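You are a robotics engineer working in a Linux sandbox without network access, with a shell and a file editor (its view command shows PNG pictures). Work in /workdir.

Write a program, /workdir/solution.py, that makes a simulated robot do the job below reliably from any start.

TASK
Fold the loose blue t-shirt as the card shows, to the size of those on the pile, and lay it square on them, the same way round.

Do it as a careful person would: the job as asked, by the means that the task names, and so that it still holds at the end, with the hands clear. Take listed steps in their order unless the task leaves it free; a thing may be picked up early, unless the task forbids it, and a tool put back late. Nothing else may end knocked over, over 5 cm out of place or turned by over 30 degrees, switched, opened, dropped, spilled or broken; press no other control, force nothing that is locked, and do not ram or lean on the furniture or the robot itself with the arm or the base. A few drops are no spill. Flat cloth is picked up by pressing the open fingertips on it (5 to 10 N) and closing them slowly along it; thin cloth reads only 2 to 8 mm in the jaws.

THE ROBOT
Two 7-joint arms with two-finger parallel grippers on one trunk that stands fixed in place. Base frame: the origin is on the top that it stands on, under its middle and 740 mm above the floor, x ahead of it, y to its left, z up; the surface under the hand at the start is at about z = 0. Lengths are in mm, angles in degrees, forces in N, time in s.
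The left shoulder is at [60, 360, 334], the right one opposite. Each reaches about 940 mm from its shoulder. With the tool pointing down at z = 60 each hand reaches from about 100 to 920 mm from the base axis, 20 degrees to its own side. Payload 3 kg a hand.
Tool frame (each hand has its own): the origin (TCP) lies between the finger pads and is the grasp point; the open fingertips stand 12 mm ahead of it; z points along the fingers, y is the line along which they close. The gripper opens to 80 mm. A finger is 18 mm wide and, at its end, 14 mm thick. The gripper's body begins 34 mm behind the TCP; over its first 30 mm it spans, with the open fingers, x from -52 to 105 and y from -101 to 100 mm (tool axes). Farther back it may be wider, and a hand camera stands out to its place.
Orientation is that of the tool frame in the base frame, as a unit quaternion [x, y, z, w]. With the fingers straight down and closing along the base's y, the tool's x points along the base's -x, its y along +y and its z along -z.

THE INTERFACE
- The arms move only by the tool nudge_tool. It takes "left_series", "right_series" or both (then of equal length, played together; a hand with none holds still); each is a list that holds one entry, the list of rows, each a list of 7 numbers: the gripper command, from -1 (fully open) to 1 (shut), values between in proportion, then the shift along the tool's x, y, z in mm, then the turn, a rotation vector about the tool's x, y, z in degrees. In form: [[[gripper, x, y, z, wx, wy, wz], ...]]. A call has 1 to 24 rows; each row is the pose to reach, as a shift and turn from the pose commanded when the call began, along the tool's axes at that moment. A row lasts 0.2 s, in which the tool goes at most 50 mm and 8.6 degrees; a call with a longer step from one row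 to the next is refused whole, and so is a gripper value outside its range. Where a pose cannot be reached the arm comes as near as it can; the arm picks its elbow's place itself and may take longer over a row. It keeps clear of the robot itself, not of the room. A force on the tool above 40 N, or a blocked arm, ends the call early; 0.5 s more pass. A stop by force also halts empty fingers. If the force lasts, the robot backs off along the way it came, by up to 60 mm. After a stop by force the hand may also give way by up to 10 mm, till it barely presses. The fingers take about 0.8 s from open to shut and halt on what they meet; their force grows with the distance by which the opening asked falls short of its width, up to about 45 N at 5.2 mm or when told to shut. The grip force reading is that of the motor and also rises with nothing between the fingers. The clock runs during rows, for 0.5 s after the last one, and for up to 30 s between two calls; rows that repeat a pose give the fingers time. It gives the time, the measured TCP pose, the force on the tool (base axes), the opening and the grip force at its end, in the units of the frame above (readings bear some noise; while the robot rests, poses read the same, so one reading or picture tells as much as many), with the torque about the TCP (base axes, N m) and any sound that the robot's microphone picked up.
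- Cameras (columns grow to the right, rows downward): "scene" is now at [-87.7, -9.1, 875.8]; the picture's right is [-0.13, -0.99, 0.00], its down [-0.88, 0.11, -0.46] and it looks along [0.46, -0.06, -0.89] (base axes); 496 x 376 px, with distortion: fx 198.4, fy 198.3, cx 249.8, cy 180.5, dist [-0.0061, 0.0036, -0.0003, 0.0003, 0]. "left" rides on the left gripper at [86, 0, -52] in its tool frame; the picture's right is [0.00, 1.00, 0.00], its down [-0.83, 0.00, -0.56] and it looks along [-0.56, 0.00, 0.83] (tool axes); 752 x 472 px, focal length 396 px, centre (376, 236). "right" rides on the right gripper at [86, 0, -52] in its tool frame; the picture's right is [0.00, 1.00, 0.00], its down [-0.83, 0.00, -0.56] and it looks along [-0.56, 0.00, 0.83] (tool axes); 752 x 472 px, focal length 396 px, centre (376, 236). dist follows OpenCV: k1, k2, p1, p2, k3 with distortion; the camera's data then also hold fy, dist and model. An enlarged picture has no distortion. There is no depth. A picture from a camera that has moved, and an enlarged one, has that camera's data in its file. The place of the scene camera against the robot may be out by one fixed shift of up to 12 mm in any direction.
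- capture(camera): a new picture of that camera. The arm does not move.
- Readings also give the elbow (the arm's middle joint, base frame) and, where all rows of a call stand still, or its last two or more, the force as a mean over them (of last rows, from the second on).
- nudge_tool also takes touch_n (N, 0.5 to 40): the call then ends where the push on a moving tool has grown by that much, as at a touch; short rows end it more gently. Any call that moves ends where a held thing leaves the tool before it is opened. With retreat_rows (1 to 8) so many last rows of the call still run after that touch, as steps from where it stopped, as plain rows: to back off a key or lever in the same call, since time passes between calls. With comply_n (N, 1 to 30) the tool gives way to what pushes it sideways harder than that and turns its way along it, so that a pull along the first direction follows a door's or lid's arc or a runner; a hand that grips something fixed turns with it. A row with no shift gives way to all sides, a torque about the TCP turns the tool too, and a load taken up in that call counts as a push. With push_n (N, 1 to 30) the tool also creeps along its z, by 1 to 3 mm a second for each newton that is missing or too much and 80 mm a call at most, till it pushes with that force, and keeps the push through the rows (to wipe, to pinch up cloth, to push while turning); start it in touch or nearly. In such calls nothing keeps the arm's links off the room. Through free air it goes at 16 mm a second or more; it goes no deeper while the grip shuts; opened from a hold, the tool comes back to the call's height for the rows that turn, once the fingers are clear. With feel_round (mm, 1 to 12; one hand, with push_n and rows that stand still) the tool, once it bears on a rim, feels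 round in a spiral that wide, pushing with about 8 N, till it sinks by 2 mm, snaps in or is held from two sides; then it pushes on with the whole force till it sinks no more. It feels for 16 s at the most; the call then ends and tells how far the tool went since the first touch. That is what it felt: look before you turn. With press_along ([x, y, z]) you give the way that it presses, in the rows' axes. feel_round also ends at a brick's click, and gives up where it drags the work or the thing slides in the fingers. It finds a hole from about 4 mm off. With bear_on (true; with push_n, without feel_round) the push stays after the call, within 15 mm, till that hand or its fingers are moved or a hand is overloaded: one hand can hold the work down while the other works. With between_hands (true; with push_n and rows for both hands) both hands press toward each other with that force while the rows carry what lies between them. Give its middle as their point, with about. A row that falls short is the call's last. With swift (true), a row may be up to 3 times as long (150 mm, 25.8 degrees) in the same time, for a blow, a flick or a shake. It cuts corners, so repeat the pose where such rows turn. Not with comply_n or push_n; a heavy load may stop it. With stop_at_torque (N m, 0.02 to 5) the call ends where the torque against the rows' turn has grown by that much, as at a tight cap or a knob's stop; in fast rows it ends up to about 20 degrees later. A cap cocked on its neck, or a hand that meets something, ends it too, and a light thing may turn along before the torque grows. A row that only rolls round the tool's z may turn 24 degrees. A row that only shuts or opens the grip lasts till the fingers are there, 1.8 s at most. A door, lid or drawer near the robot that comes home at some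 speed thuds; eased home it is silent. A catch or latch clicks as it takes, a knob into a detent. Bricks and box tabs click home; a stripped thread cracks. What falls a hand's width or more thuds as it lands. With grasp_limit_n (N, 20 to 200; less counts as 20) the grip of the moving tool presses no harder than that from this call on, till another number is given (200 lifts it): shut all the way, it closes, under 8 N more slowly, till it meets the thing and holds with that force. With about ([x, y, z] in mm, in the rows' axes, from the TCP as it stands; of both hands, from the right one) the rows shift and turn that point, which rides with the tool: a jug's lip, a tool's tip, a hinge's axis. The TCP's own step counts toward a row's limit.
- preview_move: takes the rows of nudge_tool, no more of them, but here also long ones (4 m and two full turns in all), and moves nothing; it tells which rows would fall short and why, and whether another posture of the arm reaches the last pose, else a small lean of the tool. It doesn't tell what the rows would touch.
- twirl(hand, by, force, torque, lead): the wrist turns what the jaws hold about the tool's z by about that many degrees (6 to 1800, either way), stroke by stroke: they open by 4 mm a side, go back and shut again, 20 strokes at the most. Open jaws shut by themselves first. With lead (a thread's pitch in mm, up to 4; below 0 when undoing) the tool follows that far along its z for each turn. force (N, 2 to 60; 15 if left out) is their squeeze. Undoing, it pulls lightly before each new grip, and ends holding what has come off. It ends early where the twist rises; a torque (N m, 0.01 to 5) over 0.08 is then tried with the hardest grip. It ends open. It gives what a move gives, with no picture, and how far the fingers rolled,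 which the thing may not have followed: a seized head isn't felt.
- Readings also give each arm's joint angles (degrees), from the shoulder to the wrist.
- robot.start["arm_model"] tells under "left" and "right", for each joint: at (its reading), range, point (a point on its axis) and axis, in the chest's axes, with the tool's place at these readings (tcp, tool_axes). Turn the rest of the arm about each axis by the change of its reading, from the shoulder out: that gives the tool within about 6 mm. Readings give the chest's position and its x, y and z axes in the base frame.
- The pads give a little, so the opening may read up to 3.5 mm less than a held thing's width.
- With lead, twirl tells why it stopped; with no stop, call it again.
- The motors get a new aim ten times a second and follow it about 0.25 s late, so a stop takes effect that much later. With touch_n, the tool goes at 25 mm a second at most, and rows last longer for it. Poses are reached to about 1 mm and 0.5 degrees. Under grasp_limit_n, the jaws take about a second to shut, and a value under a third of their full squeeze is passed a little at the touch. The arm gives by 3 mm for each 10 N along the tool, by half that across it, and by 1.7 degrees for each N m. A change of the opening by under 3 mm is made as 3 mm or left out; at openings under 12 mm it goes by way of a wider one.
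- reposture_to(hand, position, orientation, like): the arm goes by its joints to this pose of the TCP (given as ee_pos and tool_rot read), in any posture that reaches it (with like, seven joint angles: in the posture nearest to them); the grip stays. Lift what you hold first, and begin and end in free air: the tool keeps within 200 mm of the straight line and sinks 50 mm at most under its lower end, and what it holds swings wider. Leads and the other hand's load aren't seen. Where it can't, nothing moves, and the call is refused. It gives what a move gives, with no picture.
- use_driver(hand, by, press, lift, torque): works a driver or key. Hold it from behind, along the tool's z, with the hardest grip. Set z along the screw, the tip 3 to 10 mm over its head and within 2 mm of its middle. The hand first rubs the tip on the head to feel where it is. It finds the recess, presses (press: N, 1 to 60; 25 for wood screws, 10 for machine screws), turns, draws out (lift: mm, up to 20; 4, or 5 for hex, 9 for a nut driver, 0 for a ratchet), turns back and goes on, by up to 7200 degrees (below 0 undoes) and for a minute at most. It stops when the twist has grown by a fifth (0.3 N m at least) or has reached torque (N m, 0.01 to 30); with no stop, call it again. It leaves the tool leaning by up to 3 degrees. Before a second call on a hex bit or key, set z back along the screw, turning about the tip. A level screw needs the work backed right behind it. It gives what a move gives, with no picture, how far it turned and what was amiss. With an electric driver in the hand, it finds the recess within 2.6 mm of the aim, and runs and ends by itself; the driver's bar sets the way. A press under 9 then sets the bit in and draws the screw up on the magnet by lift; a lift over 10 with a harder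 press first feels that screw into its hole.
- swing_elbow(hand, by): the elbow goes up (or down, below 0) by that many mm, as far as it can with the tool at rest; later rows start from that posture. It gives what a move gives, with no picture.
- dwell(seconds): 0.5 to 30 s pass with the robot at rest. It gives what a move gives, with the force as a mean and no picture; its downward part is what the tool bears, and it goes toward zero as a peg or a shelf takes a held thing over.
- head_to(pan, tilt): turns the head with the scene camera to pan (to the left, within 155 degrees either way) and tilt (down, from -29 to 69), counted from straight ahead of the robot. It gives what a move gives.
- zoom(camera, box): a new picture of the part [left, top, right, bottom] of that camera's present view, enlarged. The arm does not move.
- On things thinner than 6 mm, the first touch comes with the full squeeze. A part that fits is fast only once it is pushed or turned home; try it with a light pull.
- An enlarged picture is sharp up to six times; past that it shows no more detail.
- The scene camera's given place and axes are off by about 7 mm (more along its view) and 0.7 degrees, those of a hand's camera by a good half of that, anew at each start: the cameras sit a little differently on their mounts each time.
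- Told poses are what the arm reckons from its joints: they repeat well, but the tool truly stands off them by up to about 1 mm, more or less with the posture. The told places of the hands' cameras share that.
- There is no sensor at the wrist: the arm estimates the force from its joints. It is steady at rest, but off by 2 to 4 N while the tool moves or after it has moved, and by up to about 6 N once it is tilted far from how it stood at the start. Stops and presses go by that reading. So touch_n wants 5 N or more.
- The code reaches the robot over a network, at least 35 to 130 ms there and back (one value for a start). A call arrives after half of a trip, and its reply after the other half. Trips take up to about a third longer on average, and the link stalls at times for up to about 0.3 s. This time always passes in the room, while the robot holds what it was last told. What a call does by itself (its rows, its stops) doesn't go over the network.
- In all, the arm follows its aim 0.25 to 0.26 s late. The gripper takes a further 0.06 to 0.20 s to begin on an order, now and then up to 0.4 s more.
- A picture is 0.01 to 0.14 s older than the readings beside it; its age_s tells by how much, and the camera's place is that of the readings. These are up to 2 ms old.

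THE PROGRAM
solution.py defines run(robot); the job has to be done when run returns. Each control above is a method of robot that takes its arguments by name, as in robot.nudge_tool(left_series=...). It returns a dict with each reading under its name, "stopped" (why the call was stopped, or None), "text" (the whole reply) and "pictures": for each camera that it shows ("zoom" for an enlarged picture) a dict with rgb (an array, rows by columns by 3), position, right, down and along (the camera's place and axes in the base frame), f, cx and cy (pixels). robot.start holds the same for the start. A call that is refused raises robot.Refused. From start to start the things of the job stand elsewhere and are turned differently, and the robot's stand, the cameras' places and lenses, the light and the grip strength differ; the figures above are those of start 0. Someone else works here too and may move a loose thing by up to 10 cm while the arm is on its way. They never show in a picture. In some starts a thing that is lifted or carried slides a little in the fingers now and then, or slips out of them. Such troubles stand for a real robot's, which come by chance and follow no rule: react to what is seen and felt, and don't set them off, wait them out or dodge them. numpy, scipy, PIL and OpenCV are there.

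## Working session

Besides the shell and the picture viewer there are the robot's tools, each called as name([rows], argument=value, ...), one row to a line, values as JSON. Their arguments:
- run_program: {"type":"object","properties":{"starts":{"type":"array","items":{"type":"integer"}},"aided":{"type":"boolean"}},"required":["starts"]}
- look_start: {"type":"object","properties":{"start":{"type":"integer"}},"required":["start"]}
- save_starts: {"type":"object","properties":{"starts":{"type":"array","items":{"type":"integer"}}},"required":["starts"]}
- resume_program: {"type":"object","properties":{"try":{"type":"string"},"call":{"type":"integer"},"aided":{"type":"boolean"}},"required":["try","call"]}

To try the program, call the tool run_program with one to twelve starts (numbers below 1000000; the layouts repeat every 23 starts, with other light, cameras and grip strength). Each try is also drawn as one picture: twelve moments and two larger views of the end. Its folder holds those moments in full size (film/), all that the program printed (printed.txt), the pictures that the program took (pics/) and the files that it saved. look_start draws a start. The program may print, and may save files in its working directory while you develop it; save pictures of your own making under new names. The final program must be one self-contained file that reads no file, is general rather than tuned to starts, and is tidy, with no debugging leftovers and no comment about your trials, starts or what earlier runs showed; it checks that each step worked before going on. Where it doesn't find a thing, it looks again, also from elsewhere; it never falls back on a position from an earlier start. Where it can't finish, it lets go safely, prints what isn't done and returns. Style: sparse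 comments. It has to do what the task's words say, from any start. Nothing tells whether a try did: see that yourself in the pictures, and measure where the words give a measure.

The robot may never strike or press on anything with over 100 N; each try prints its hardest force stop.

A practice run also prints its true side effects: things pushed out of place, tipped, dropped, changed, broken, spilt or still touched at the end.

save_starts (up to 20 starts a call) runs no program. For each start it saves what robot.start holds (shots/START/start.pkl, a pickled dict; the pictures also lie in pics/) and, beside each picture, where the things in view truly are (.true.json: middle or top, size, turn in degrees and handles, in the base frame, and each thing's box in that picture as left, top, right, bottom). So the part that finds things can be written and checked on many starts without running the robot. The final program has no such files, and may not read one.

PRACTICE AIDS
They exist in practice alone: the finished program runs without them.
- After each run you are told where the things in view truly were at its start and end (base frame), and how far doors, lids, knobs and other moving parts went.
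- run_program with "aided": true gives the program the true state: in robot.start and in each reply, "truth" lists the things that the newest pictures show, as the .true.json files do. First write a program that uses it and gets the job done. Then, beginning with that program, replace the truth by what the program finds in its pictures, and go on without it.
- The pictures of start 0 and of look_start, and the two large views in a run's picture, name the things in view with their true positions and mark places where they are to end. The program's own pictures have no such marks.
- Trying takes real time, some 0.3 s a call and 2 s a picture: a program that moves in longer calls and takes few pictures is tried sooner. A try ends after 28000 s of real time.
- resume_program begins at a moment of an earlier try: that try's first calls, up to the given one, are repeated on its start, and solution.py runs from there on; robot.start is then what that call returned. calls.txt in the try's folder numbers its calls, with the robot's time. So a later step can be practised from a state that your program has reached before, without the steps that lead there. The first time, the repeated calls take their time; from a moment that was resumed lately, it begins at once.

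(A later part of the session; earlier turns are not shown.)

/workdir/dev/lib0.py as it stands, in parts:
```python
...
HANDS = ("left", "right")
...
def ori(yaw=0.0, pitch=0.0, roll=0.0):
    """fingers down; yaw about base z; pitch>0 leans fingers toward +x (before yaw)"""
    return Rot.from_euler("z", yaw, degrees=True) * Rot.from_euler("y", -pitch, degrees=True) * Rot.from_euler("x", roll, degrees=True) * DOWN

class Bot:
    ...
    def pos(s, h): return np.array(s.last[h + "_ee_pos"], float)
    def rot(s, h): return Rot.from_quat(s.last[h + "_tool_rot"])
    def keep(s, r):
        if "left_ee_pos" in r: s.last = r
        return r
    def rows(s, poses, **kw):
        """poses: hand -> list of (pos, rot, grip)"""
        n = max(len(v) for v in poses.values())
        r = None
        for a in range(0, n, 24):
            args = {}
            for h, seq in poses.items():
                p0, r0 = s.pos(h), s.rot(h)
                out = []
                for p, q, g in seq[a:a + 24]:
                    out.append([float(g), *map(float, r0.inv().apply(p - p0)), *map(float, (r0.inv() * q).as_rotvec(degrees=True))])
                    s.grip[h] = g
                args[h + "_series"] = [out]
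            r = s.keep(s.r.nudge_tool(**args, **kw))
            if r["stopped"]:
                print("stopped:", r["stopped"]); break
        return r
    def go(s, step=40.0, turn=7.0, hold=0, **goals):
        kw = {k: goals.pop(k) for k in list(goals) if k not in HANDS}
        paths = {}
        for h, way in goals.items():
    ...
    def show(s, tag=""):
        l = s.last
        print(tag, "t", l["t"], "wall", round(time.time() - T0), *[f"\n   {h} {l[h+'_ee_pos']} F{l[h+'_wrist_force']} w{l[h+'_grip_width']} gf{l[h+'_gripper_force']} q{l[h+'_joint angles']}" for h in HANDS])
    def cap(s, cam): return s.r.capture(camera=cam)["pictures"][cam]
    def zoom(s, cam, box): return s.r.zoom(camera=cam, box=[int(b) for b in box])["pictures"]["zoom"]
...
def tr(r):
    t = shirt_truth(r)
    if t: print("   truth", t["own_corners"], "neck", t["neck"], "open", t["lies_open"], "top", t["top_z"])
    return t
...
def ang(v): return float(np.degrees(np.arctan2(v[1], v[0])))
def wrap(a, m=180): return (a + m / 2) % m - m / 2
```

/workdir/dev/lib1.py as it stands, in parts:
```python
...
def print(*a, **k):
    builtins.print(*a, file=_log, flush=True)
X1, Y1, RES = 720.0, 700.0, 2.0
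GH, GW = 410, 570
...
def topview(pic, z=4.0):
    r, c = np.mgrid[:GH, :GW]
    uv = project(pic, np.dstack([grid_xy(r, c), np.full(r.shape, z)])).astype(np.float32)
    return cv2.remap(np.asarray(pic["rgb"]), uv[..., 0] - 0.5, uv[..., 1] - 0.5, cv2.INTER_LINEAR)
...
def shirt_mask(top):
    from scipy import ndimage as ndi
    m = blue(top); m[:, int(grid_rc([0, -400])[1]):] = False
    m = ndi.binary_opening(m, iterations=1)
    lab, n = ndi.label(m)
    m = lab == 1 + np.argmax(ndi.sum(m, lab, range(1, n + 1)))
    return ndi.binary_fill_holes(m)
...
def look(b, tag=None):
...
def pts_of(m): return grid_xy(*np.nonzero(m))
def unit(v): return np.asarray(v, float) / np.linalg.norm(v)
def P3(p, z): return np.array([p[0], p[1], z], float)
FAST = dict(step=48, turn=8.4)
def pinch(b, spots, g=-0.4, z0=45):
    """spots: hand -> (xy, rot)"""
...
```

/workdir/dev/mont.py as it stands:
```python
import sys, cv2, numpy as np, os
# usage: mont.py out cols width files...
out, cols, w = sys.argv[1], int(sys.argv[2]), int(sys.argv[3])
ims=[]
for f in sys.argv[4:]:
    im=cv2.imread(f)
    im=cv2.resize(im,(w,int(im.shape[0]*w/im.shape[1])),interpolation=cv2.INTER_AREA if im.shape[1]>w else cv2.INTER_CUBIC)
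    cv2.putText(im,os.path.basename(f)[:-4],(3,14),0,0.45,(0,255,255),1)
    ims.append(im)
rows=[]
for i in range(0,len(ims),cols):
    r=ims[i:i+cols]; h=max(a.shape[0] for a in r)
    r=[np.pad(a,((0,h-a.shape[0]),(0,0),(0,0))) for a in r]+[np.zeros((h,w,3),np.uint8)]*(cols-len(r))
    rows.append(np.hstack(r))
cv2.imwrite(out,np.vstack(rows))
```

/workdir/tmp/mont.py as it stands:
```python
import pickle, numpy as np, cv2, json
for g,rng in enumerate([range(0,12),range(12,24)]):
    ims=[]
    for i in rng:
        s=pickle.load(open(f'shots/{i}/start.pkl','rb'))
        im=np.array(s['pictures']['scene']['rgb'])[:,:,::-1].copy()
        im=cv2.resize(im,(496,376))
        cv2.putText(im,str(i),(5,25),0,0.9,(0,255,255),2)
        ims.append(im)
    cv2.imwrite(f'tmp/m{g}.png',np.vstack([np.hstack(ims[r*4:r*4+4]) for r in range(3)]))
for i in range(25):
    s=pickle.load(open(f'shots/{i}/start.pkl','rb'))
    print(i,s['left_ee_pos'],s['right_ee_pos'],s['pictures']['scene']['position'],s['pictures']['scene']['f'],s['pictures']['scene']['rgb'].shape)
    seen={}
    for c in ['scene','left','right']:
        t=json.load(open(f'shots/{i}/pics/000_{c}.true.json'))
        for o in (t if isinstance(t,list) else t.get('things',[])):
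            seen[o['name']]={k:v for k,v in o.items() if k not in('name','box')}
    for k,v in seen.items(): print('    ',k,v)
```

```bash
cd /workdir; python3 dev/mont.py tmp/a.png 4 420 runs/006_start{5,7,8,11}/v01_lay1.png runs/006_start{5,7,8,11}/v02_lay2.png runs/006_start{5,7,8,11}/v03_lay3.png; for k in 6 9 10 5; do echo == $k; cut -c1-200 runs/006_start$k/log.txt | grep -v "changed by as much"; done
```

```text
== 6
  short left 75.3 0.4 [ 122.6 -170.4  134.8] [30.1, 26.1, 52.2, 128.9, -32.9, 39.4, 108.0]
== 9
pinch {'left': ([203.6, -218.6, 12.1], 4.1, [1.8, 1.3, 4.8])} t 12.1
  short left 509.2 63.4 [ 211.9 -218.   186.9] [55.6, 19.9, 20.5, 116.1, -9.7, 45.4, -1.6]
== 10
  short left 45.6 0.2 [  64.6 -153.2  105.6] [62.9, 18.9, 25.1, 134.4, -16.6, 29.3, 118.9]
pinch {'left': ([64.8, -153.4, 102.7], 0.0, [-1.1, 0.1, 0.1])} t 8.1
  short left 573.9 37.5 [  67.5 -153.7  160.3] [62.2, 11.0, 26.5, 134.4, -7.6, 36.1, 112.0]
== 5
stopped: stopped in row 2 (left hand): the force on the tool passed its limit at 40 N (the readings are from after the stop); the commanded pose is now the measured one
pinch {'left': ([238.4, -252.4, 12.5], 4.5, [-0.5, 2.2, -1.7])} t 10.8
  short left 19.0 1.8 [338.8 454.6  71.1] [-103.4, -2.1, 90.4, 173.3, 18.4, 7.1, -3.0]
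   truth [[359.0, 101.0, 13.0], [386.0, 370.0, 5.0], [400.0, 344.0, 10.0], [277.0, 69.0, 3.0]] neck [334.0, 265.0, 2.0] open 0.27 top 99.0
pinch {'left': ([316.8, 81.5, 14.9], 4.2, [1.1, 1.7, 3.9])} t 31.8
   truth [[252.0, 214.0, 2.0], [388.0, -1.0, 2.0], [322.0, 137.0, 1.0], [364.0, 475.0, 25.0]] neck [332.0, 329.0, 9.0] open 0.34 top 69.0
pinch {'right': ([396.0, 10.4, 14.2], 2.7, [-1.1, -1.4, 6.1])} t 52.9
L 465.8369886559031
up t 56.1 wall 206 
   left [329.9, 394.4, 479.6] F[0.6, 0.1, -1.3] w4.2 gf29.7 q[-62.3, -64.5, 29.0, 138.1, 26.5, 102.2, -13.1] 
   right [330.3, -55.8, 478.4] F[-0.1, 0.1, -1.0] w2.4 gf29.7 q[62.2, -28.0, -10.7, 124.7, -5.1, 83.0, -65.7]
   truth [[253.0, 130.0, 223.0], [332.0, -60.0, 469.0], [320.0, 105.0, 129.0], [355.0, 399.0, 443.0]] neck [311.0, 345.0, 270.0] open 0.21 top 488.0
  short left 190.0 0.0 [321.5 395.1 167.1] [-57.9, -64.7, 69.7, 173.7, 67.0, 67.2, -21.7]
  short right 185.3 0.0 [318.  -54.2 164. ] [64.5, -7.2, -15.3, 155.9, -3.8, 31.1, -66.4]
   truth [[342.0, 127.0, 2.0], [305.0, -55.0, 2.0], [480.0, 104.0, 1.0], [384.0, 415.0, 1.0]] neck [354.0, 353.0, 2.0] open 0.41 top 53.0
end t 68.9 wall 243 
   left [349.9, 560.3, 419.7] F[1.0, 1.5, -1.0] w56.1 gf0.0 q[-65.2, -41.6, 23.6, 140.2, 15.6, 79.6, -49.7] 
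   right [249.9, -401.0, 419.2] F[0.4, 1.1, 0.1] w56.1 gf0.1 q[12.6, -73.4, -13.7, 156.0, -12.8, 96.7, 7.1]
```

View /workdir/tmp/a.png

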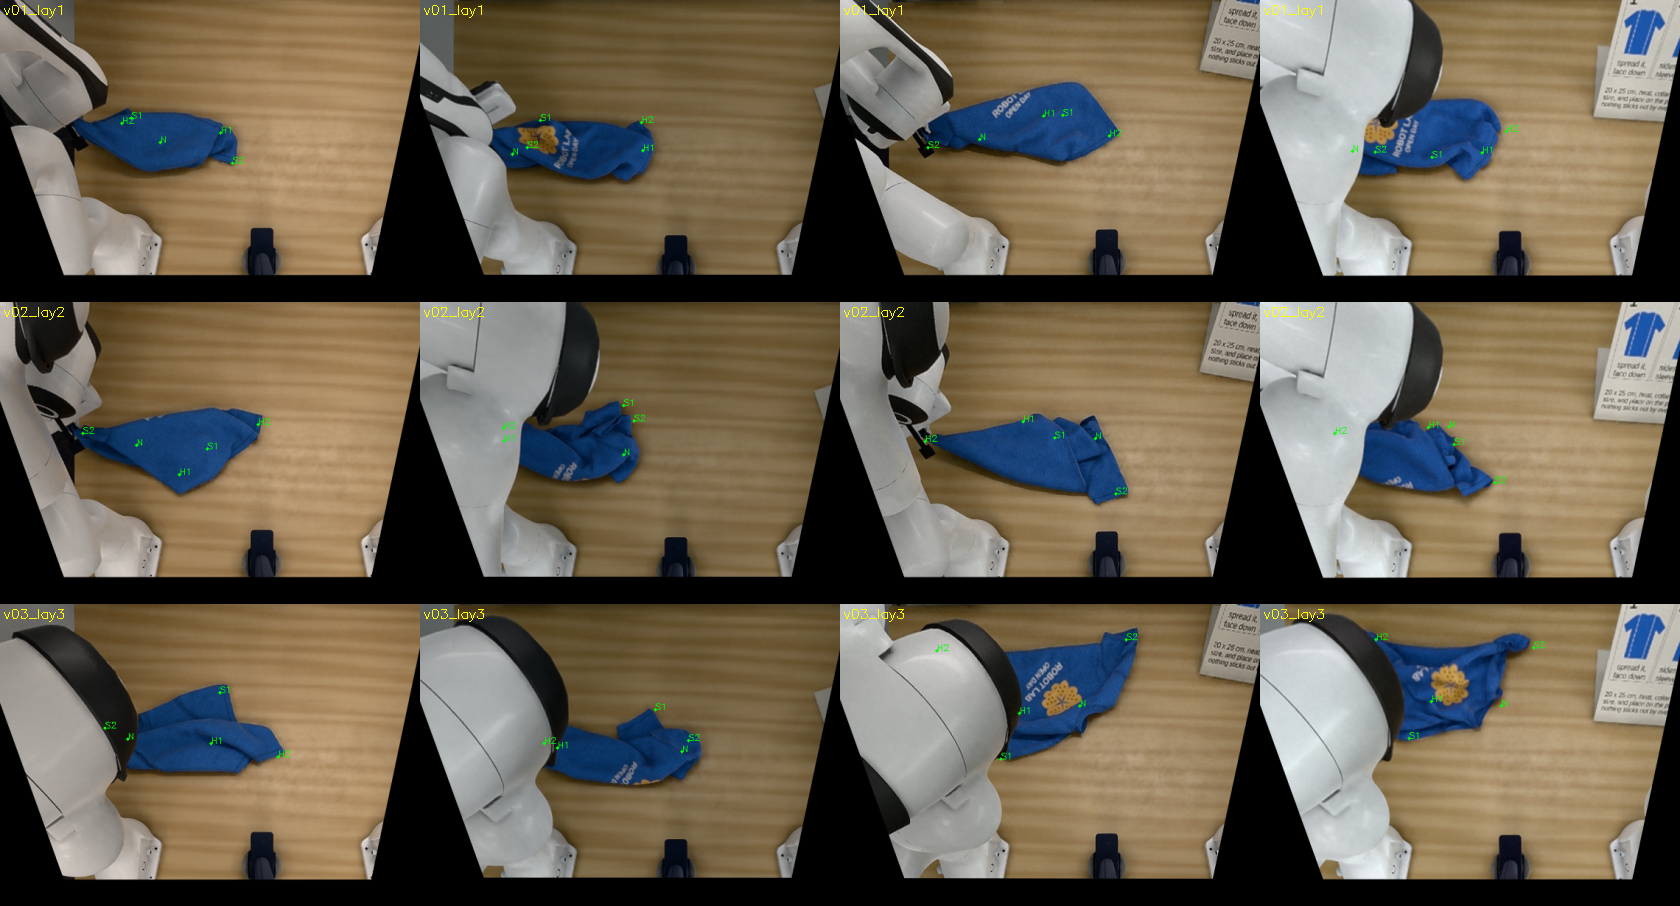

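```bash
cd /workdir; cat > dev/e5.py <<'E'
def brief(r):
    return "\n".join(l for l in r["text"].split("\n") if not l.startswith(("right_", "chest", "head", "left_ft", "left_grip", "right joints")))
def prev(b, h, p, q):
    p0, r0 = b.pos(h), b.rot(h)
    row = [-1.0, *map(float, r0.inv().apply(np.array(p) - p0)), *map(float, (r0.inv() * q).as_rotvec(degrees=True))]
    r = b.r.preview_move(**{h + "_series": [[row]]})
    print("PREVIEW", p, {k: v for k, v in r.items() if k not in ("truth",)})
def run(robot):
    b = Bot(robot)
    robot.head_to(pan=0, tilt=58)
    r = b.r.reposture_to(hand="right", position=[150, -700, 450], orientation=list(ori(-60).as_quat()), like=[-70, -30, 0, 130, 0, 80, 0]); b.keep(r)
    print(r["text"])
    b.go(left=([380, 50, 300], ori(0)), **FAST)
    prev(b, "left", [400, 50, 200], ori(0))
    prev(b, "left", [100, 0, 100], ori(0))
    prev(b, "left", [200, 360, 60], ori(0))
    prev(b, "left", [900, -200, 60], ori(0))
    b.go(left=([330, 100, 130], ori(180 + 20, 40)), **FAST)
    b.show(); b.cap("left")
    b.go(left=([380, 50, 300], ori(0)), **FAST)
    r = b.go(left=([100, 10, 300], ori(0)), **FAST); print(brief(r))
    r = b.keep(robot.nudge_tool(left_series=[[[-1, 0, 0, 0, 0, 0, 0]]])); print(brief(r))
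    r = b.keep(robot.nudge_tool(left_series=[[[-1, -20, 0, 0, 0, 0, 0]]])); print(brief(r))
    r = b.go(left=([380, 200, 300], ori(0)), **FAST)
    r = b.r.reposture_to(hand="left", position=[150, 700, 450], orientation=list(ori(60).as_quat()), like=[-70, -30, 0, 130, 0, 80, 0]); b.keep(r)
    b.show()
    b.cap("scene")
    b.zoom("scene", [200, 200, 300, 300])
E
cat dev/lib0.py dev/lib1.py dev/e5.py > solution.py
```

```text
(no output)
```

run_program(starts=[1])

```text
start 1: the program ran to its end; ended at 24 s after 17 calls; force stops 0; side effects: none; picture: runs/007_start1/film.png
truly, at the start (base frame, mm): blue t-shirt middle [180.0, -105.0, 26.0], its own corners (two of the hem, then the upper outer ends) [[121.0, -112.0, 6.0], [159.0, -74.0, 2.0], [181.0, -140.0, 1.0], [219.0, 36.0, 7.0]], the middle of its top edge [229.0, -79.0, 2.0], 20% lying open; folding card middle [557.0, -654.0, 133.0], turned -104.0 degrees; folded blue t-shirt middle [181.0, -579.0, 52.0], turned -71.0 degrees
truly, at the end (base frame, mm): blue t-shirt middle [180.0, -105.0, 26.0], its own corners (two of the hem, then the upper outer ends) [[121.0, -112.0, 6.0], [159.0, -74.0, 2.0], [181.0, -140.0, 1.0], [219.0, 36.0, 7.0]], the middle of its top edge [229.0, -79.0, 2.0], 20% lying open; folded blue t-shirt middle [181.0, -579.0, 52.0], turned -71.0 degrees; folded blue t-shirt middle [192.0, -576.0, 31.0], turned -70.0 degrees
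```

```bash
cd /workdir; d=$(ls -d runs/* | tail -1); cat $d/log.txt | cut -c1-900; cat $d/calls.txt | tr '\n' ';'; python3 dev/mont.py tmp/a.png 3 560 $(ls $d/pics/*.png | tail -3)
```

```text
t: 3.3
left_ee_pos: [572.1, -21.0, 348.5]
left_tool_rot: [-0.003, 1.0, -0.002, -0.001]
left_wrist_force: [0.0, 0.0, 0.1]
left_ft_torque: [0.0, 0.03, 0.02]
left_grip_width: 80.2
left_gripper_force: 0.1
left_joint angles: [33.2, 15.2, 3.8, 96.0, -0.8, 68.8, 37.5]
left_elbow: [193.0, 266.9, 617.0]
right_ee_pos: [149.7, -700.2, 450.2]
right_tool_rot: [0.501, 0.865, 0.003, 0.002]
right_wrist_force: [0.8, -1.4, -1.5]
right_ft_torque: [0.2, 0.06, 0.05]
right_grip_width: 80.2
right_gripper_force: 0.0
right_joint angles: [-62.7, -38.3, -9.5, 136.4, -5.5, 81.7, -9.2]
right_elbow: [-13.1, -249.0, 632.0]
chest position: [0.1, 0.0, 334.0]
chest axes: [[1.0, -0.0002, 0.0], [0.0002, 1.0, 0.0], [0.0, 0.0, 1.0]]
head pan, tilt: [-0.1, 58.0]
PREVIEW [400, 50, 200] {'stopped': None, 'text': 'every row is in reach', 'every row is in reach': '', 'pictures': {}}
PREVIEW [100, 0, 100] {'stopped': None, 'text': "left hand would fall short: row 1 (row 1: the arm would meet the robot's body; short by 15.0 mm and 0.0 degrees; no clear posture reaches the last pose from here; it does with the tool turned by [-11.0, 11.0, 0.0] degrees about the base axes)", 'left hand would fall short': "row 1 (row 1: the arm would meet the robot's body; short by 15.0 mm and 0.0 degrees; no clear posture reaches the last pose from here; it does with the tool turned by [-11.0, 11.0, 0.0] degrees about the base axes)", 'pictures': {}}
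PREVIEW [200, 360, 60] {'stopped': None, 'text': 'left hand would fall short: row 1 (row 1: joint 4 at its end (1 is at the shoulder); short by 187.0 mm and 0.0 degrees; no clear posture reaches the last pose from here)', 'left hand would fall short': 'row 1 (row 1: joint 4 at its end (1 is at the shoulder); short by 187.0 mm and 0.0 degrees; no clear posture reaches the last pose from here)', 'pictures': {}}
PREVIEW [900, -200, 60] {'stopped': None, 'text': 'left hand would fall short: row 1 (row 1: the arm is stretched; short by 222.0 mm and 0.0 degrees; no clear posture reaches the last pose from here)', 'left hand would fall short': 'row 1 (row 1: the arm is stretched; short by 222.0 mm and 0.0 degrees; no clear posture reaches the last pose from here)', 'pictures': {}}
 t 10.1 wall 6 
   left [329.6, 99.2, 130.1] F[-0.3, 2.6, 1.2] w80.2 gf0.0 q[55.4, 8.7, -23.7, 142.9, 38.1, 63.7, -157.2] 
   right [149.8, -700.2, 450.2] F[1.9, -0.7, -1.0] w80.2 gf0.0 q[-62.7, -38.3, -9.5, 136.4, -5.7, 81.7, -9.2]
t: 16.6
left_ee_pos: [100.5, 11.5, 300.7]
left_tool_rot: [0.002, 1.0, 0.0, 0.002]
left_wrist_force: [0.3, -1.5, -1.7]
left_joint angles: [55.2, -37.5, 27.4, 155.2, 18.6, 60.4, 67.9]
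left_elbow: [-47.9, 449.0, 629.0]
left joints allow a turn about the tool's z of: [340.0, -70.0]
t: 17.4
left_ee_pos: [100.5, 11.3, 300.7]
left_tool_rot: [0.003, 1.0, 0.0, -0.001]
left_wrist_force: [0.3, -1.5, -1.9]
left_mean force: [0.27, -1.53, -1.87]
left_joint angles: [55.3, -37.4, 27.2, 155.2, 18.8, 60.4, 67.7]
left_elbow: [-47.0, 448.1, 630.1]
left joints allow a turn about the tool's z of: [340.0, -70.0]
t: 18.2
left_ee_pos: [120.2, 11.4, 300.7]
left_tool_rot: [0.003, 1.0, 0.0, -0.002]
left_wrist_force: [-0.5, -1.3, -0.2]
left_joint angles: [54.7, -36.0, 24.6, 154.8, 16.7, 59.7, 66.2]
left_elbow: [-39.8, 442.1, 633.9]
left joints allow a turn about the tool's z of: [340.0, -80.0]
 t 23.7 wall 13 
   left [149.5, 699.8, 450.2] F[2.4, -1.0, 0.6] w80.2 gf0.2 q[-62.3, -38.4, -9.6, 136.5, -6.0, 81.7, -9.1] 
   right [149.8, -700.2, 450.2] F[2.0, -0.3, -0.9] w80.2 gf0.1 q[-62.6, -38.3, -9.5, 136.4, -5.7, 81.7, -9.2]
1 1.3 s head_to;2 3.3 s reposture_to;3 5.1 s nudge_tool;4 5.2 s preview_move;5 5.3 s preview_move;6 5.4 s preview_move;7 5.5 s preview_move;8 10.1 s nudge_tool;9 10.1 s capture;10 14.8 s nudge_tool;11 16.6 s nudge_tool;12 17.4 s nudge_tool;13 18.2 s nudge_tool;14 20.2 s nudge_tool;15 23.7 s reposture_to;16 23.8 s capture;17 23.9 s zoom;
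```

View /workdir/tmp/a.png

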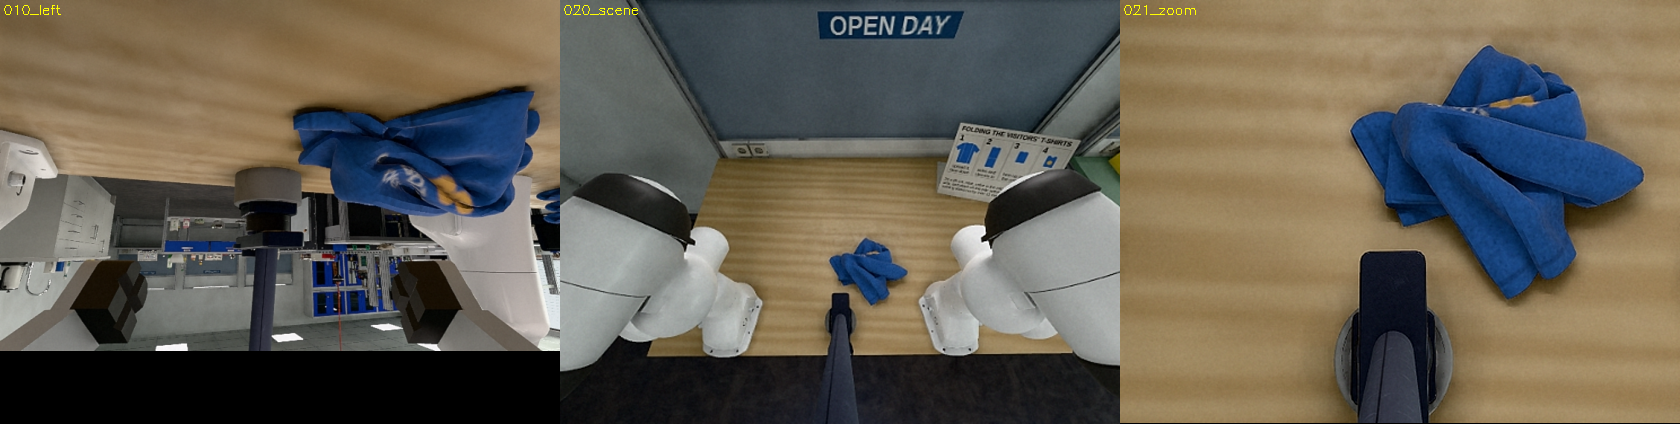

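```bash
cd /workdir; cat >> dev/lib1.py <<'E'
BASE = {"left": np.array([60.0, 360.0]), "right": np.array([60.0, -360.0])}
PARK = {"left": ([470, 540, 380], ori(20)), "right": ([330, -620, 420], ori(-40))}
def home(b, h, p=None, q=None):
    p = PARK[h][0] if p is None else p; q = PARK[h][1] if q is None else q
    d = np.array(p[:2]) - BASE[h]
    a = ang(d) * (-1 if h == "left" else 1)
    b.keep(b.r.reposture_to(hand=h, position=[float(v) for v in p], orientation=[float(v) for v in q.as_quat()], like=[a, -10, 0, 125, 0, 60, 0]))
def tool(h, p, close, mid=None):
    """closing direction `close` (2-vector); leans about the closing axis near the arm's foot"""
    d = np.asarray(p[:2]) - BASE[h]; r = np.linalg.norm(d)
    mid = ang(d) if mid is None else mid
    yaw = wrap(ang(close) - 90 - mid) + mid
    lean = np.clip((330 - r) * 0.3, 0, 30) * np.sign(np.cos(np.radians(yaw - ang(d))))
    return ori(yaw, -lean)
def perp(u): return np.array([-u[1], u[0]])
def release(b, up=80, g=-0.2, hands=HANDS):
    b.go(**{h: [(None, None, g), (b.pos(h) + [0, 0, up],)] for h in hands}, **FAST)
def park(b):
    b.go(**{h: [(P3(b.pos(h), max(b.pos(h)[2], 200)),), (P3((b.pos(h) + PARK[h][0]) / 2, 400),), PARK[h]] for h in HANDS}, **FAST)
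E
cat > dev/e6.py <<'E'
def run(robot):
    b = Bot(robot)
    b.scene = b.cap("scene")
    home(b, "left"); home(b, "right")
    top = look(b, "a"); m = shirt_mask(top); P = pts_of(m)
    t = b.t
    sp = {}
    for h, i in (("left", 2), ("right", 3)):
        s = np.array(t["own_corners"][i][:2])
        tip = P[np.argmax((P - P.mean(0)) @ unit(s - P.mean(0)))]
        u = unit(P[np.linalg.norm(P - tip, axis=1) < 45].mean(0) - tip)
        sp[h] = (tip + u * 22, tool(h, tip, perp(u)))
        print(h, tip, u)
    b.go(right=([400, -250, 400],), left=([420, 330, 300],), **FAST)
    pinch(b, sp, z0=35)
    L = np.linalg.norm(b.pos("left") - b.pos("right")); print("L", L)
    yl, yr = 100 + L / 2 - 3, 100 - L / 2 + 3
    b.go(left=([380, yl, 500], ori(0)), right=([380, yr, 500], ori(0)), **FAST)
    b.go(left=([300, yl, 500],), right=([300, yr, 500],), **FAST)
    b.show("up")
    tr(robot.capture(camera="scene"))
    b.go(left=[([260, yl, 420],), ([560, yl, 80],), ([600, yl, 25],)], right=[([260, yr, 420],), ([560, yr, 80],), ([600, yr, 25],)], **FAST)
    release(b); park(b)
    look(b, "b")
    b.show("end")
E
cat dev/lib0.py dev/lib1.py dev/e6.py > solution.py
```

```text
(no output)
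```

resume_program(try="006_start8", call=27, aided=true)

```text
start 8: the program ran to its end; ended at 108 s after 16 calls; force stops 0; side effects: none; picture: runs/008_start8/film.png
truly, at the start (base frame, mm): blue t-shirt middle [191.0, -125.0, 26.0], its own corners (two of the hem, then the upper outer ends) [[132.0, -132.0, 6.0], [170.0, -94.0, 2.0], [192.0, -160.0, 1.0], [229.0, 16.0, 7.0]], the middle of its top edge [240.0, -99.0, 2.0], 20% lying open; folding card middle [576.0, -477.0, 133.0], turned -101.0 degrees; folded blue t-shirt middle [156.0, -581.0, 52.0], turned -111.0 degrees
truly, at the end (base frame, mm): blue t-shirt middle [486.0, 123.0, 6.0], its own corners (two of the hem, then the upper outer ends) [[258.0, -12.0, 10.0], [326.0, 270.0, 1.0], [576.0, 342.0, 27.0], [584.0, -136.0, 26.0]], the middle of its top edge [512.0, 120.0, 6.0], 70% lying open; folded blue t-shirt middle [156.0, -581.0, 52.0], turned -111.0 degrees; folded blue t-shirt middle [164.0, -588.0, 31.0], turned -110.0 degrees; folding card middle [576.0, -477.0, 133.0], turned -101.0 degrees; folded blue t-shirt middle [160.0, -578.0, 10.0], turned -113.0 degrees
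```

```bash
cd /workdir; d=$(ls -d runs/* | tail -1); cat $d/log.txt | grep -v "changed by as much" | cut -c1-220; python3 dev/mont.py tmp/a.png 3 560 $d/v01*.png $(ls $d/pics/*scene.png | tail -1) $d/v02*.png
```

```text
   truth [[423.0, 213.0, 2.0], [593.0, 438.0, 6.0], [299.0, 263.0, 8.0], [624.0, -77.0, 22.0]] neck [444.0, 49.0, 4.0] open 0.56 top 40.0
left [302. 250.] [ 0.86486399 -0.50200625]
right [ 650. -104.] [-0.75978651  0.65017264]
pinch {'left': ([321.8, 239.3, 16.5], 5.3, [-1.4, 0.9, 7.7]), 'right': ([633.9, -89.6, 14.0], 2.5, [0.1, 1.0, 5.5])} t 92.6
L 453.41798596879676
up t 97.8 wall 228 
   left [300.0, 324.2, 499.5] F[1.6, -1.9, 0.3] w5.0 gf4.3 q[-6.4, -57.1, 7.8, 139.2, 6.8, 97.5, -1.3] 
   right [299.9, -123.6, 500.1] F[2.2, 1.0, -1.4] w2.5 gf33.5 q[-89.9, 47.6, 151.2, 129.1, -20.5, 94.3, 68.2]
   truth [[265.0, -36.0, 123.0], [315.0, 290.0, 121.0], [273.0, 321.0, 489.0], [284.0, -124.0, 507.0]] neck [306.0, 115.0, 388.0] open 0.16 top 508.0
   truth [[258.0, -12.0, 10.0], [326.0, 270.0, 1.0], [576.0, 342.0, 27.0], [584.0, -136.0, 26.0]] neck [512.0, 120.0, 6.0] open 0.7 top 33.0
end t 107.7 wall 248 
   left [469.7, 539.5, 380.1] F[-1.0, -0.5, 0.7] w47.9 gf0.2 q[-27.2, -19.5, 3.1, 132.2, 1.2, 67.0, -4.8] 
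   right [332.9, -620.5, 420.9] F[0.7, 1.2, 1.0] w48.2 gf0.0 q[-147.7, 64.1, 130.7, 133.5, -43.7, 97.2, 38.5]
```

View /workdir/tmp/a.png

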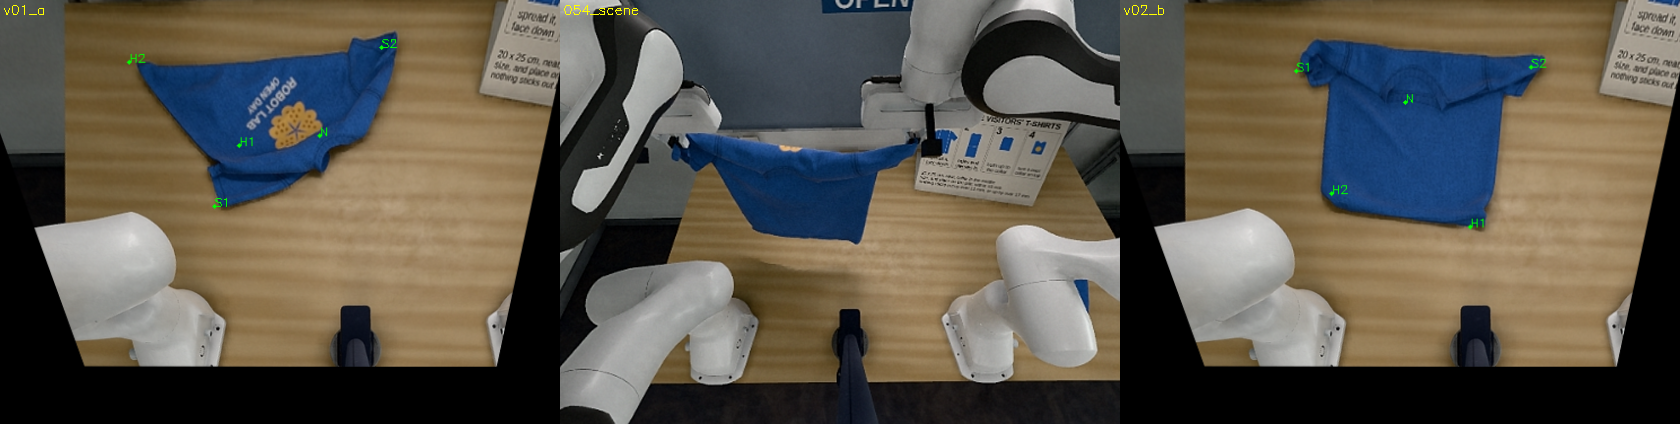

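```bash
cd /workdir; python3 - <<'E'
import re
s=open('dev/lib0.py').read()
s=s.replace('''            r = s.keep(s.r.nudge_tool(**args, **kw))
''','''            r = s.keep(s.r.nudge_tool(**args, **kw))
            with open("trace.txt", "a") as f: f.write(f"{r['t']} " + " | ".join(f"{r[h+'_ee_pos']} {r[h+'_joint angles']} w{r[h+'_grip_width']} g{r[h+'_gripper_force']} F{r[h+'_wrist_force']}" for h in HANDS) + "\\n")
            if any(np.linalg.norm(s.pos(h) - seq[a:a + 24][-1][0]) > 15 for h, seq in poses.items()) and not kw and not r["stopped"]:
                print("fell short:", r["text"].split("t: ")[0][:300], [l for l in r["text"].split("\\n") if "short" in l]); break
''')
open('dev/lib0.py','w').write(s)
E
cat > dev/e7.py <<'E'
def corner(P, d):
    tip = P[np.argmax(P @ unit(d))]
    return tip, unit(P[np.linalg.norm(P - tip, axis=1) < 45].mean(0) - tip)
def lay_away(b, yc, L, hang):
    def both(x, z, lean=0): return {"left": ([x, yc + L / 2, z], ori(0, lean)), "right": ([x, yc - L / 2, z], ori(0, lean))}
    def path(pts): return {h: [both(*p)[h] for p in pts] for h in HANDS}
    b.go(**path([(330, 250), (300, hang + 60), (190, hang + 40)]), **FAST, hold=3)
    tr(b.cap_r("scene"))
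    b.go(**path([(200, hang - 5), (280, hang - 25), (400, hang - 140), (620, 70, 10), (660, 28, 15)]), **FAST)
    release(b); park(b)
Bot.cap_r = lambda s, c: s.r.capture(camera=c)
def run(robot):
    b = Bot(robot)
    b.scene = b.cap("scene")
    home(b, "right")
    top = look(b); m = shirt_mask(top); P = pts_of(m)
    sp = {}
    for h, d in (("left", [-1, 0.8]), ("right", [-1, -0.8])):
        tip, u = corner(P, d)
        sp[h] = (tip + u * 24, tool(h, tip + u * 24, perp(unit(tip - BASE[h]))))
        print(h, tip, u)
    b.go(right=([380, -250, 400],), left=([420, 330, 300],), **FAST)
    pinch(b, sp, z0=35)
    L = np.linalg.norm(b.pos("left") - b.pos("right")); print("L", L)
    lay_away(b, 30, L, 450)
    look(b, "b")
    b.show("end")
E
cat dev/lib0.py dev/lib1.py dev/e7.py > solution.py; tail -1 runs/008_start8/calls.txt
```

```text
43 107.7 s zoom
```

resume_program(try="008_start8", call=43, aided=true)

```text
start 8: the program ran to its end; ended at 145 s after 14 calls; force stops 0; side effects: none; picture: runs/009_start8/film.png
truly, at the start (base frame, mm): blue t-shirt middle [191.0, -125.0, 26.0], its own corners (two of the hem, then the upper outer ends) [[132.0, -132.0, 6.0], [170.0, -94.0, 2.0], [192.0, -160.0, 1.0], [229.0, 16.0, 7.0]], the middle of its top edge [240.0, -99.0, 2.0], 20% lying open; folding card middle [576.0, -477.0, 133.0], turned -101.0 degrees; folded blue t-shirt middle [156.0, -581.0, 52.0], turned -111.0 degrees
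truly, at the end (base frame, mm): blue t-shirt middle [520.0, 52.0, 9.0], its own corners (two of the hem, then the upper outer ends) [[679.0, -125.0, 16.0], [657.0, 135.0, 6.0], [462.0, 223.0, 1.0], [428.0, -126.0, 1.0]], the middle of its top edge [313.0, 66.0, 2.0], 68% lying open; folded blue t-shirt middle [156.0, -581.0, 52.0], turned -111.0 degrees; folded blue t-shirt middle [164.0, -588.0, 31.0], turned -110.0 degrees; folding card middle [576.0, -477.0, 133.0], turned -101.0 degrees
```

```bash
cd /workdir; d=$(ls -d runs/* | tail -1); cat $d/log.txt | grep -v "changed by as much" | cut -c1-220; cut -c1-250 $d/trace.txt; python3 dev/mont.py tmp/a.png 2 700 $(ls $d/pics/*scene.png | tail -1) $d/v01*.png
```

```text
   truth [[258.0, -12.0, 10.0], [326.0, 270.0, 1.0], [576.0, 342.0, 27.0], [584.0, -136.0, 26.0]] neck [512.0, 120.0, 6.0] open 0.7 top 33.0
left [302. 262.] [ 0.85017072 -0.52650712]
right [262. -38.] [0.7526927  0.65837201]
pinch {'left': ([322.9, 248.9, 17.5], 8.1, [-2.8, -3.2, 6.3]), 'right': ([280.4, -21.6, 14.3], 3.4, [0.9, 2.8, 3.1])} t 130.0
L 273.837068345394
   truth [[191.0, -107.0, 477.0], [187.0, 148.0, 459.0], [222.0, 229.0, 147.0], [233.0, -149.0, 141.0]] neck [255.0, 75.0, 80.0] open 0.19 top 501.0
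  short left 7.5 0.3 [664.5 168.8  33.7] [1.8, 40.6, 13.0, 113.4, -43.8, 16.0, 52.0]
  short right 6.2 0.3 [ 663.  -111.3   31.2] [-1.0, 45.1, 22.4, 107.4, -54.9, 24.1, 63.1]
  short left 5.1 0.7 [663.7 172.9 110.8] [-3.4, 30.6, 19.5, 117.6, -36.9, 22.3, 45.8]
   truth [[679.0, -125.0, 16.0], [657.0, 135.0, 6.0], [462.0, 223.0, 1.0], [428.0, -126.0, 1.0]] neck [313.0, 66.0, 2.0] open 0.68 top 39.0
end t 145.0 wall 170 
   left [471.6, 540.2, 380.5] F[-0.7, -2.3, 0.0] w47.9 gf0.1 q[-33.4, -19.2, 8.8, 131.7, 3.3, 67.3, -6.6] 
   right [329.3, -618.8, 419.9] F[1.4, 1.1, 0.5] w48.4 gf0.0 q[-49.9, -34.0, 4.8, 138.3, 3.0, 75.4, -6.6]
116.0 [420.5, 330.2, 299.7] [-16.2, -33.3, 20.5, 154.1, 12.9, 57.9, 14.4] w47.9 g0.0 F[-1.5, 0.6, -0.3] | [378.8, -249.5, 402.0] [-25.7, -50.5, 34.0, 143.9, 25.4, 82.1, 33.9] w48.2 g0.0 F[1.0, -1.8, -0.9]
119.9 [322.0, 249.4, 35.4] [-5.1, 10.4, 23.3, 165.4, -14.9, 19.4, 10.9] w56.0 g0.0 F[-2.0, -0.4, 1.6] | [280.4, -19.9, 36.1] [15.0, 23.1, 31.9, 149.6, -48.8, 15.5, 34.4] w56.0 g0.0 F[1.5, 0.3, 0.8]
121.7 [323.0, 249.4, 17.4] [-1.8, 15.1, 18.1, 164.0, -21.1, 16.2, 15.3] w55.7 g0.1 F[-2.5, -1.6, 3.6] | [280.7, -20.1, 36.3] [15.0, 23.1, 31.8, 149.7, -48.9, 15.3, 34.5] w56.0 g0.1 F[-0.1, 0.6, 0.1]
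123.6 [323.1, 249.4, 17.8] [-1.9, 15.0, 18.3, 164.0, -20.9, 16.4, 15.2] w56.0 g0.1 F[-2.8, -1.7, 1.8] | [280.8, -21.8, 14.5] [20.2, 26.8, 25.5, 147.6, -55.1, 13.2, 39.6] w56.3 g0.1 F[0.8, -0.8, 2.2]
130.0 [322.9, 248.9, 17.5] [-0.7, 15.0, 17.2, 164.0, -22.2, 15.9, 16.4] w8.1 g6.1 F[-2.8, -3.2, 6.3] | [280.4, -21.6, 14.3] [20.6, 26.6, 25.6, 147.5, -54.6, 14.2, 39.8] w3.4 g34.2 F[0.9, 2.8, 3.1]
134.5 [190.8, 166.5, 489.4] [10.4, -66.1, 21.5, 140.2, 20.8, 103.9, 24.4] w7.8 g4.4 F[0.0, -5.0, 0.3] | [187.8, -106.3, 488.5] [8.8, -61.7, 29.1, 135.8, 26.3, 101.3, 28.8] w3.4 g33.6 F[1.3, 4.9, -0.2]
138.3 [664.5, 168.8, 33.7] [1.8, 40.6, 13.0, 113.4, -43.8, 16.0, 52.0] w8.1 g5.3 F[0.0, -7.5, 1.1] | [663.0, -111.3, 31.2] [-1.0, 45.1, 22.4, 107.4, -54.9, 24.1, 63.1] w3.6 g33.8 F[-0.2, 6.5, 0.0]
140.9 [663.7, 172.9, 110.8] [-3.4, 30.6, 19.5, 117.6, -36.9, 22.3, 45.8] w47.9 g0.0 F[-2.2, -0.9, -0.4] | [663.2, -113.3, 109.7] [-6.0, 35.7, 28.7, 111.7, -46.8, 29.1, 56.3] w48.4 g0.0 F[1.1, 1.2, -0.5]
145.0 [471.6, 540.2, 380.5] [-33.4, -19.2, 8.8, 131.7, 3.3, 67.3, -6.6] w47.9 g0.1 F[-0.7, -2.3, 0.0] | [329.3, -618.8, 419.9] [-49.9, -34.0, 4.8, 138.3, 3.0, 75.4, -6.6] w48.4 g0.0 F[1.4, 1.1, 0.5]
```

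View /workdir/tmp/a.png

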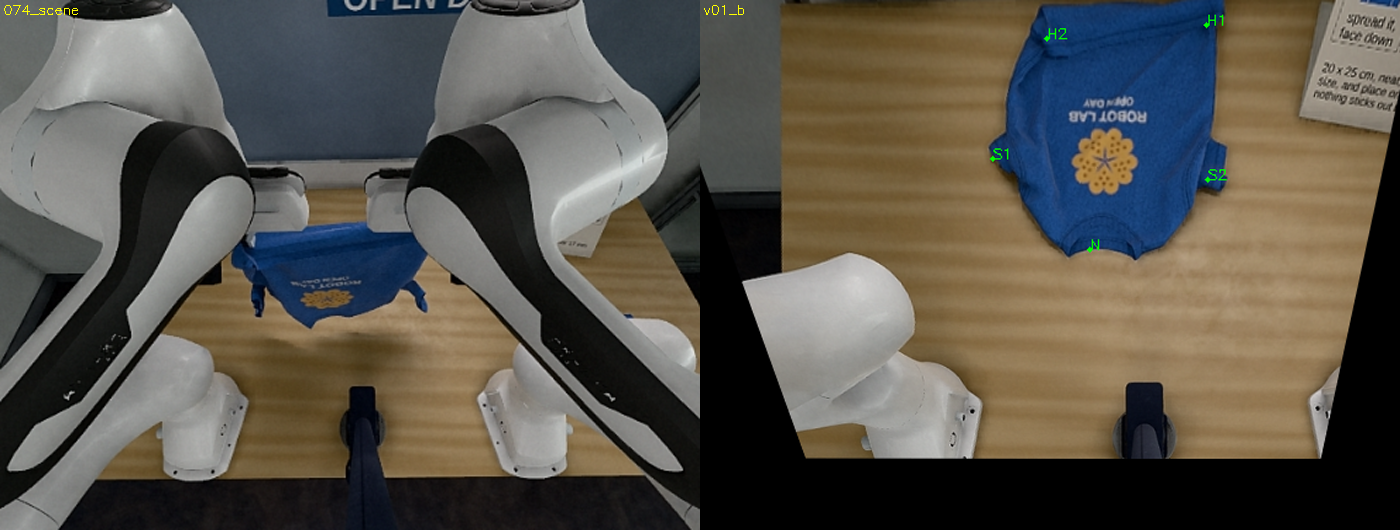

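```bash
cd /workdir; cat > tmp/wall.py <<'E'
import os; os.chdir('/workdir/tmp')
exec(open('../dev/lib0.py').read()); exec(open('../dev/lib1.py').read())
import pickle, json, builtins
X1=820.; Y1=900.; RES=4.; GH=250; GW=480
ims=[]
for i in range(23):
    s=pickle.load(open(f'../shots/{i}/start.pkl','rb'))
    top=topview(s['pictures']['scene'],0)
    f=top.astype(float); wood=(f[...,0]-f[...,2])/(f[...,0]+f[...,2]+10)>0.16
    out=[]
    for y in (450,200,-50):
        c=int((Y1-y)/RES); col=wood[:,c-5:c+5].mean(1)>0.6
        out.append(X1-np.argmax(col)*RES)
    r=int((X1-560)/RES); row=wood[r-3:r+3].mean(0)>0.6
    t=[o for o in json.load(open(f'../shots/{i}/pics/000_scene.true.json'))['things'] if o['name']=='folding card'][0]
    a=np.radians(t['yaw']); u=np.array([np.cos(a),np.sin(a)]); v=perp(u); c=np.array(t['centre'][:2])
    builtins.print(i,out,'left edge',Y1-np.argmax(row)*RES,'card left corners',np.round(c-210*u-96*v),np.round(c-210*u+96*v))
E
python3 tmp/wall.py
```

```text
0 [np.float64(676.0), np.float64(680.0), np.float64(684.0)] left edge 540.0 card left corners [ 409. -344.] [ 598. -377.]
1 [np.float64(740.0), np.float64(740.0), np.float64(744.0)] left edge 616.0 card left corners [ 515. -427.] [ 701. -473.]
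2 [np.float64(748.0), np.float64(748.0), np.float64(748.0)] left edge 484.0 card left corners [ 447. -498.] [ 638. -481.]
3 [np.float64(676.0), np.float64(668.0), np.float64(664.0)] left edge 504.0 card left corners [ 443. -505.] [ 634. -525.]
4 [np.float64(740.0), np.float64(736.0), np.float64(820.0)] left edge 740.0 card left corners [ 456. -354.] [ 644. -390.]
5 [np.float64(752.0), np.float64(752.0), np.float64(748.0)] left edge 500.0 card left corners [ 376. -481.] [ 566. -451.]
6 [np.float64(756.0), np.float64(752.0), np.float64(748.0)] left edge 516.0 card left corners [ 404. -328.] [ 595. -345.]
7 [np.float64(728.0), np.float64(728.0), np.float64(732.0)] left edge 612.0 card left corners [ 302. -426.] [ 484. -367.]
8 [np.float64(704.0), np.float64(712.0), np.float64(716.0)] left edge 572.0 card left corners [ 522. -253.] [ 710. -289.]
9 [np.float64(604.0), np.float64(680.0), np.float64(680.0)] left edge 532.0 card left corners [ 457. -323.] [ 643. -369.]
10 [np.float64(764.0), np.float64(756.0), np.float64(756.0)] left edge 492.0 card left corners [ 509. -474.] [ 701. -480.]
11 [np.float64(744.0), np.float64(740.0), np.float64(744.0)] left edge 632.0 card left corners [ 397. -225.] [ 588. -238.]
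12 [np.float64(700.0), np.float64(696.0), np.float64(696.0)] left edge 544.0 card left corners [ 410. -468.] [ 590. -533.]
13 [np.float64(556.0), np.float64(704.0), np.float64(700.0)] left edge 548.0 card left corners [ 422. -451.] [ 612. -477.]
14 [np.float64(752.0), np.float64(744.0), np.float64(740.0)] left edge 628.0 card left corners [ 392. -297.] [ 580. -257.]
15 [np.float64(584.0), np.float64(680.0), np.float64(680.0)] left edge 480.0 card left corners [ 410. -471.] [ 593. -527.]
16 [np.float64(736.0), np.float64(732.0), np.float64(732.0)] left edge 604.0 card left corners [ 436. -373.] [ 627. -390.]
17 [np.float64(724.0), np.float64(724.0), np.float64(728.0)] left edge 492.0 card left corners [ 432. -423.] [ 620. -387.]
18 [np.float64(548.0), np.float64(668.0), np.float64(672.0)] left edge 448.0 card left corners [ 462. -314.] [ 652. -344.]
19 [np.float64(560.0), np.float64(728.0), np.float64(728.0)] left edge 456.0 card left corners [ 495. -320.] [ 686. -337.]
20 [np.float64(736.0), np.float64(732.0), np.float64(732.0)] left edge 532.0 card left corners [ 465. -379.] [ 649. -432.]
21 [np.float64(740.0), np.float64(740.0), np.float64(740.0)] left edge 576.0 card left corners [ 441. -306.] [ 631. -276.]
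22 [np.float64(756.0), np.float64(756.0), np.float64(760.0)] left edge 516.0 card left corners [ 520. -503.] [ 712. -507.]
```

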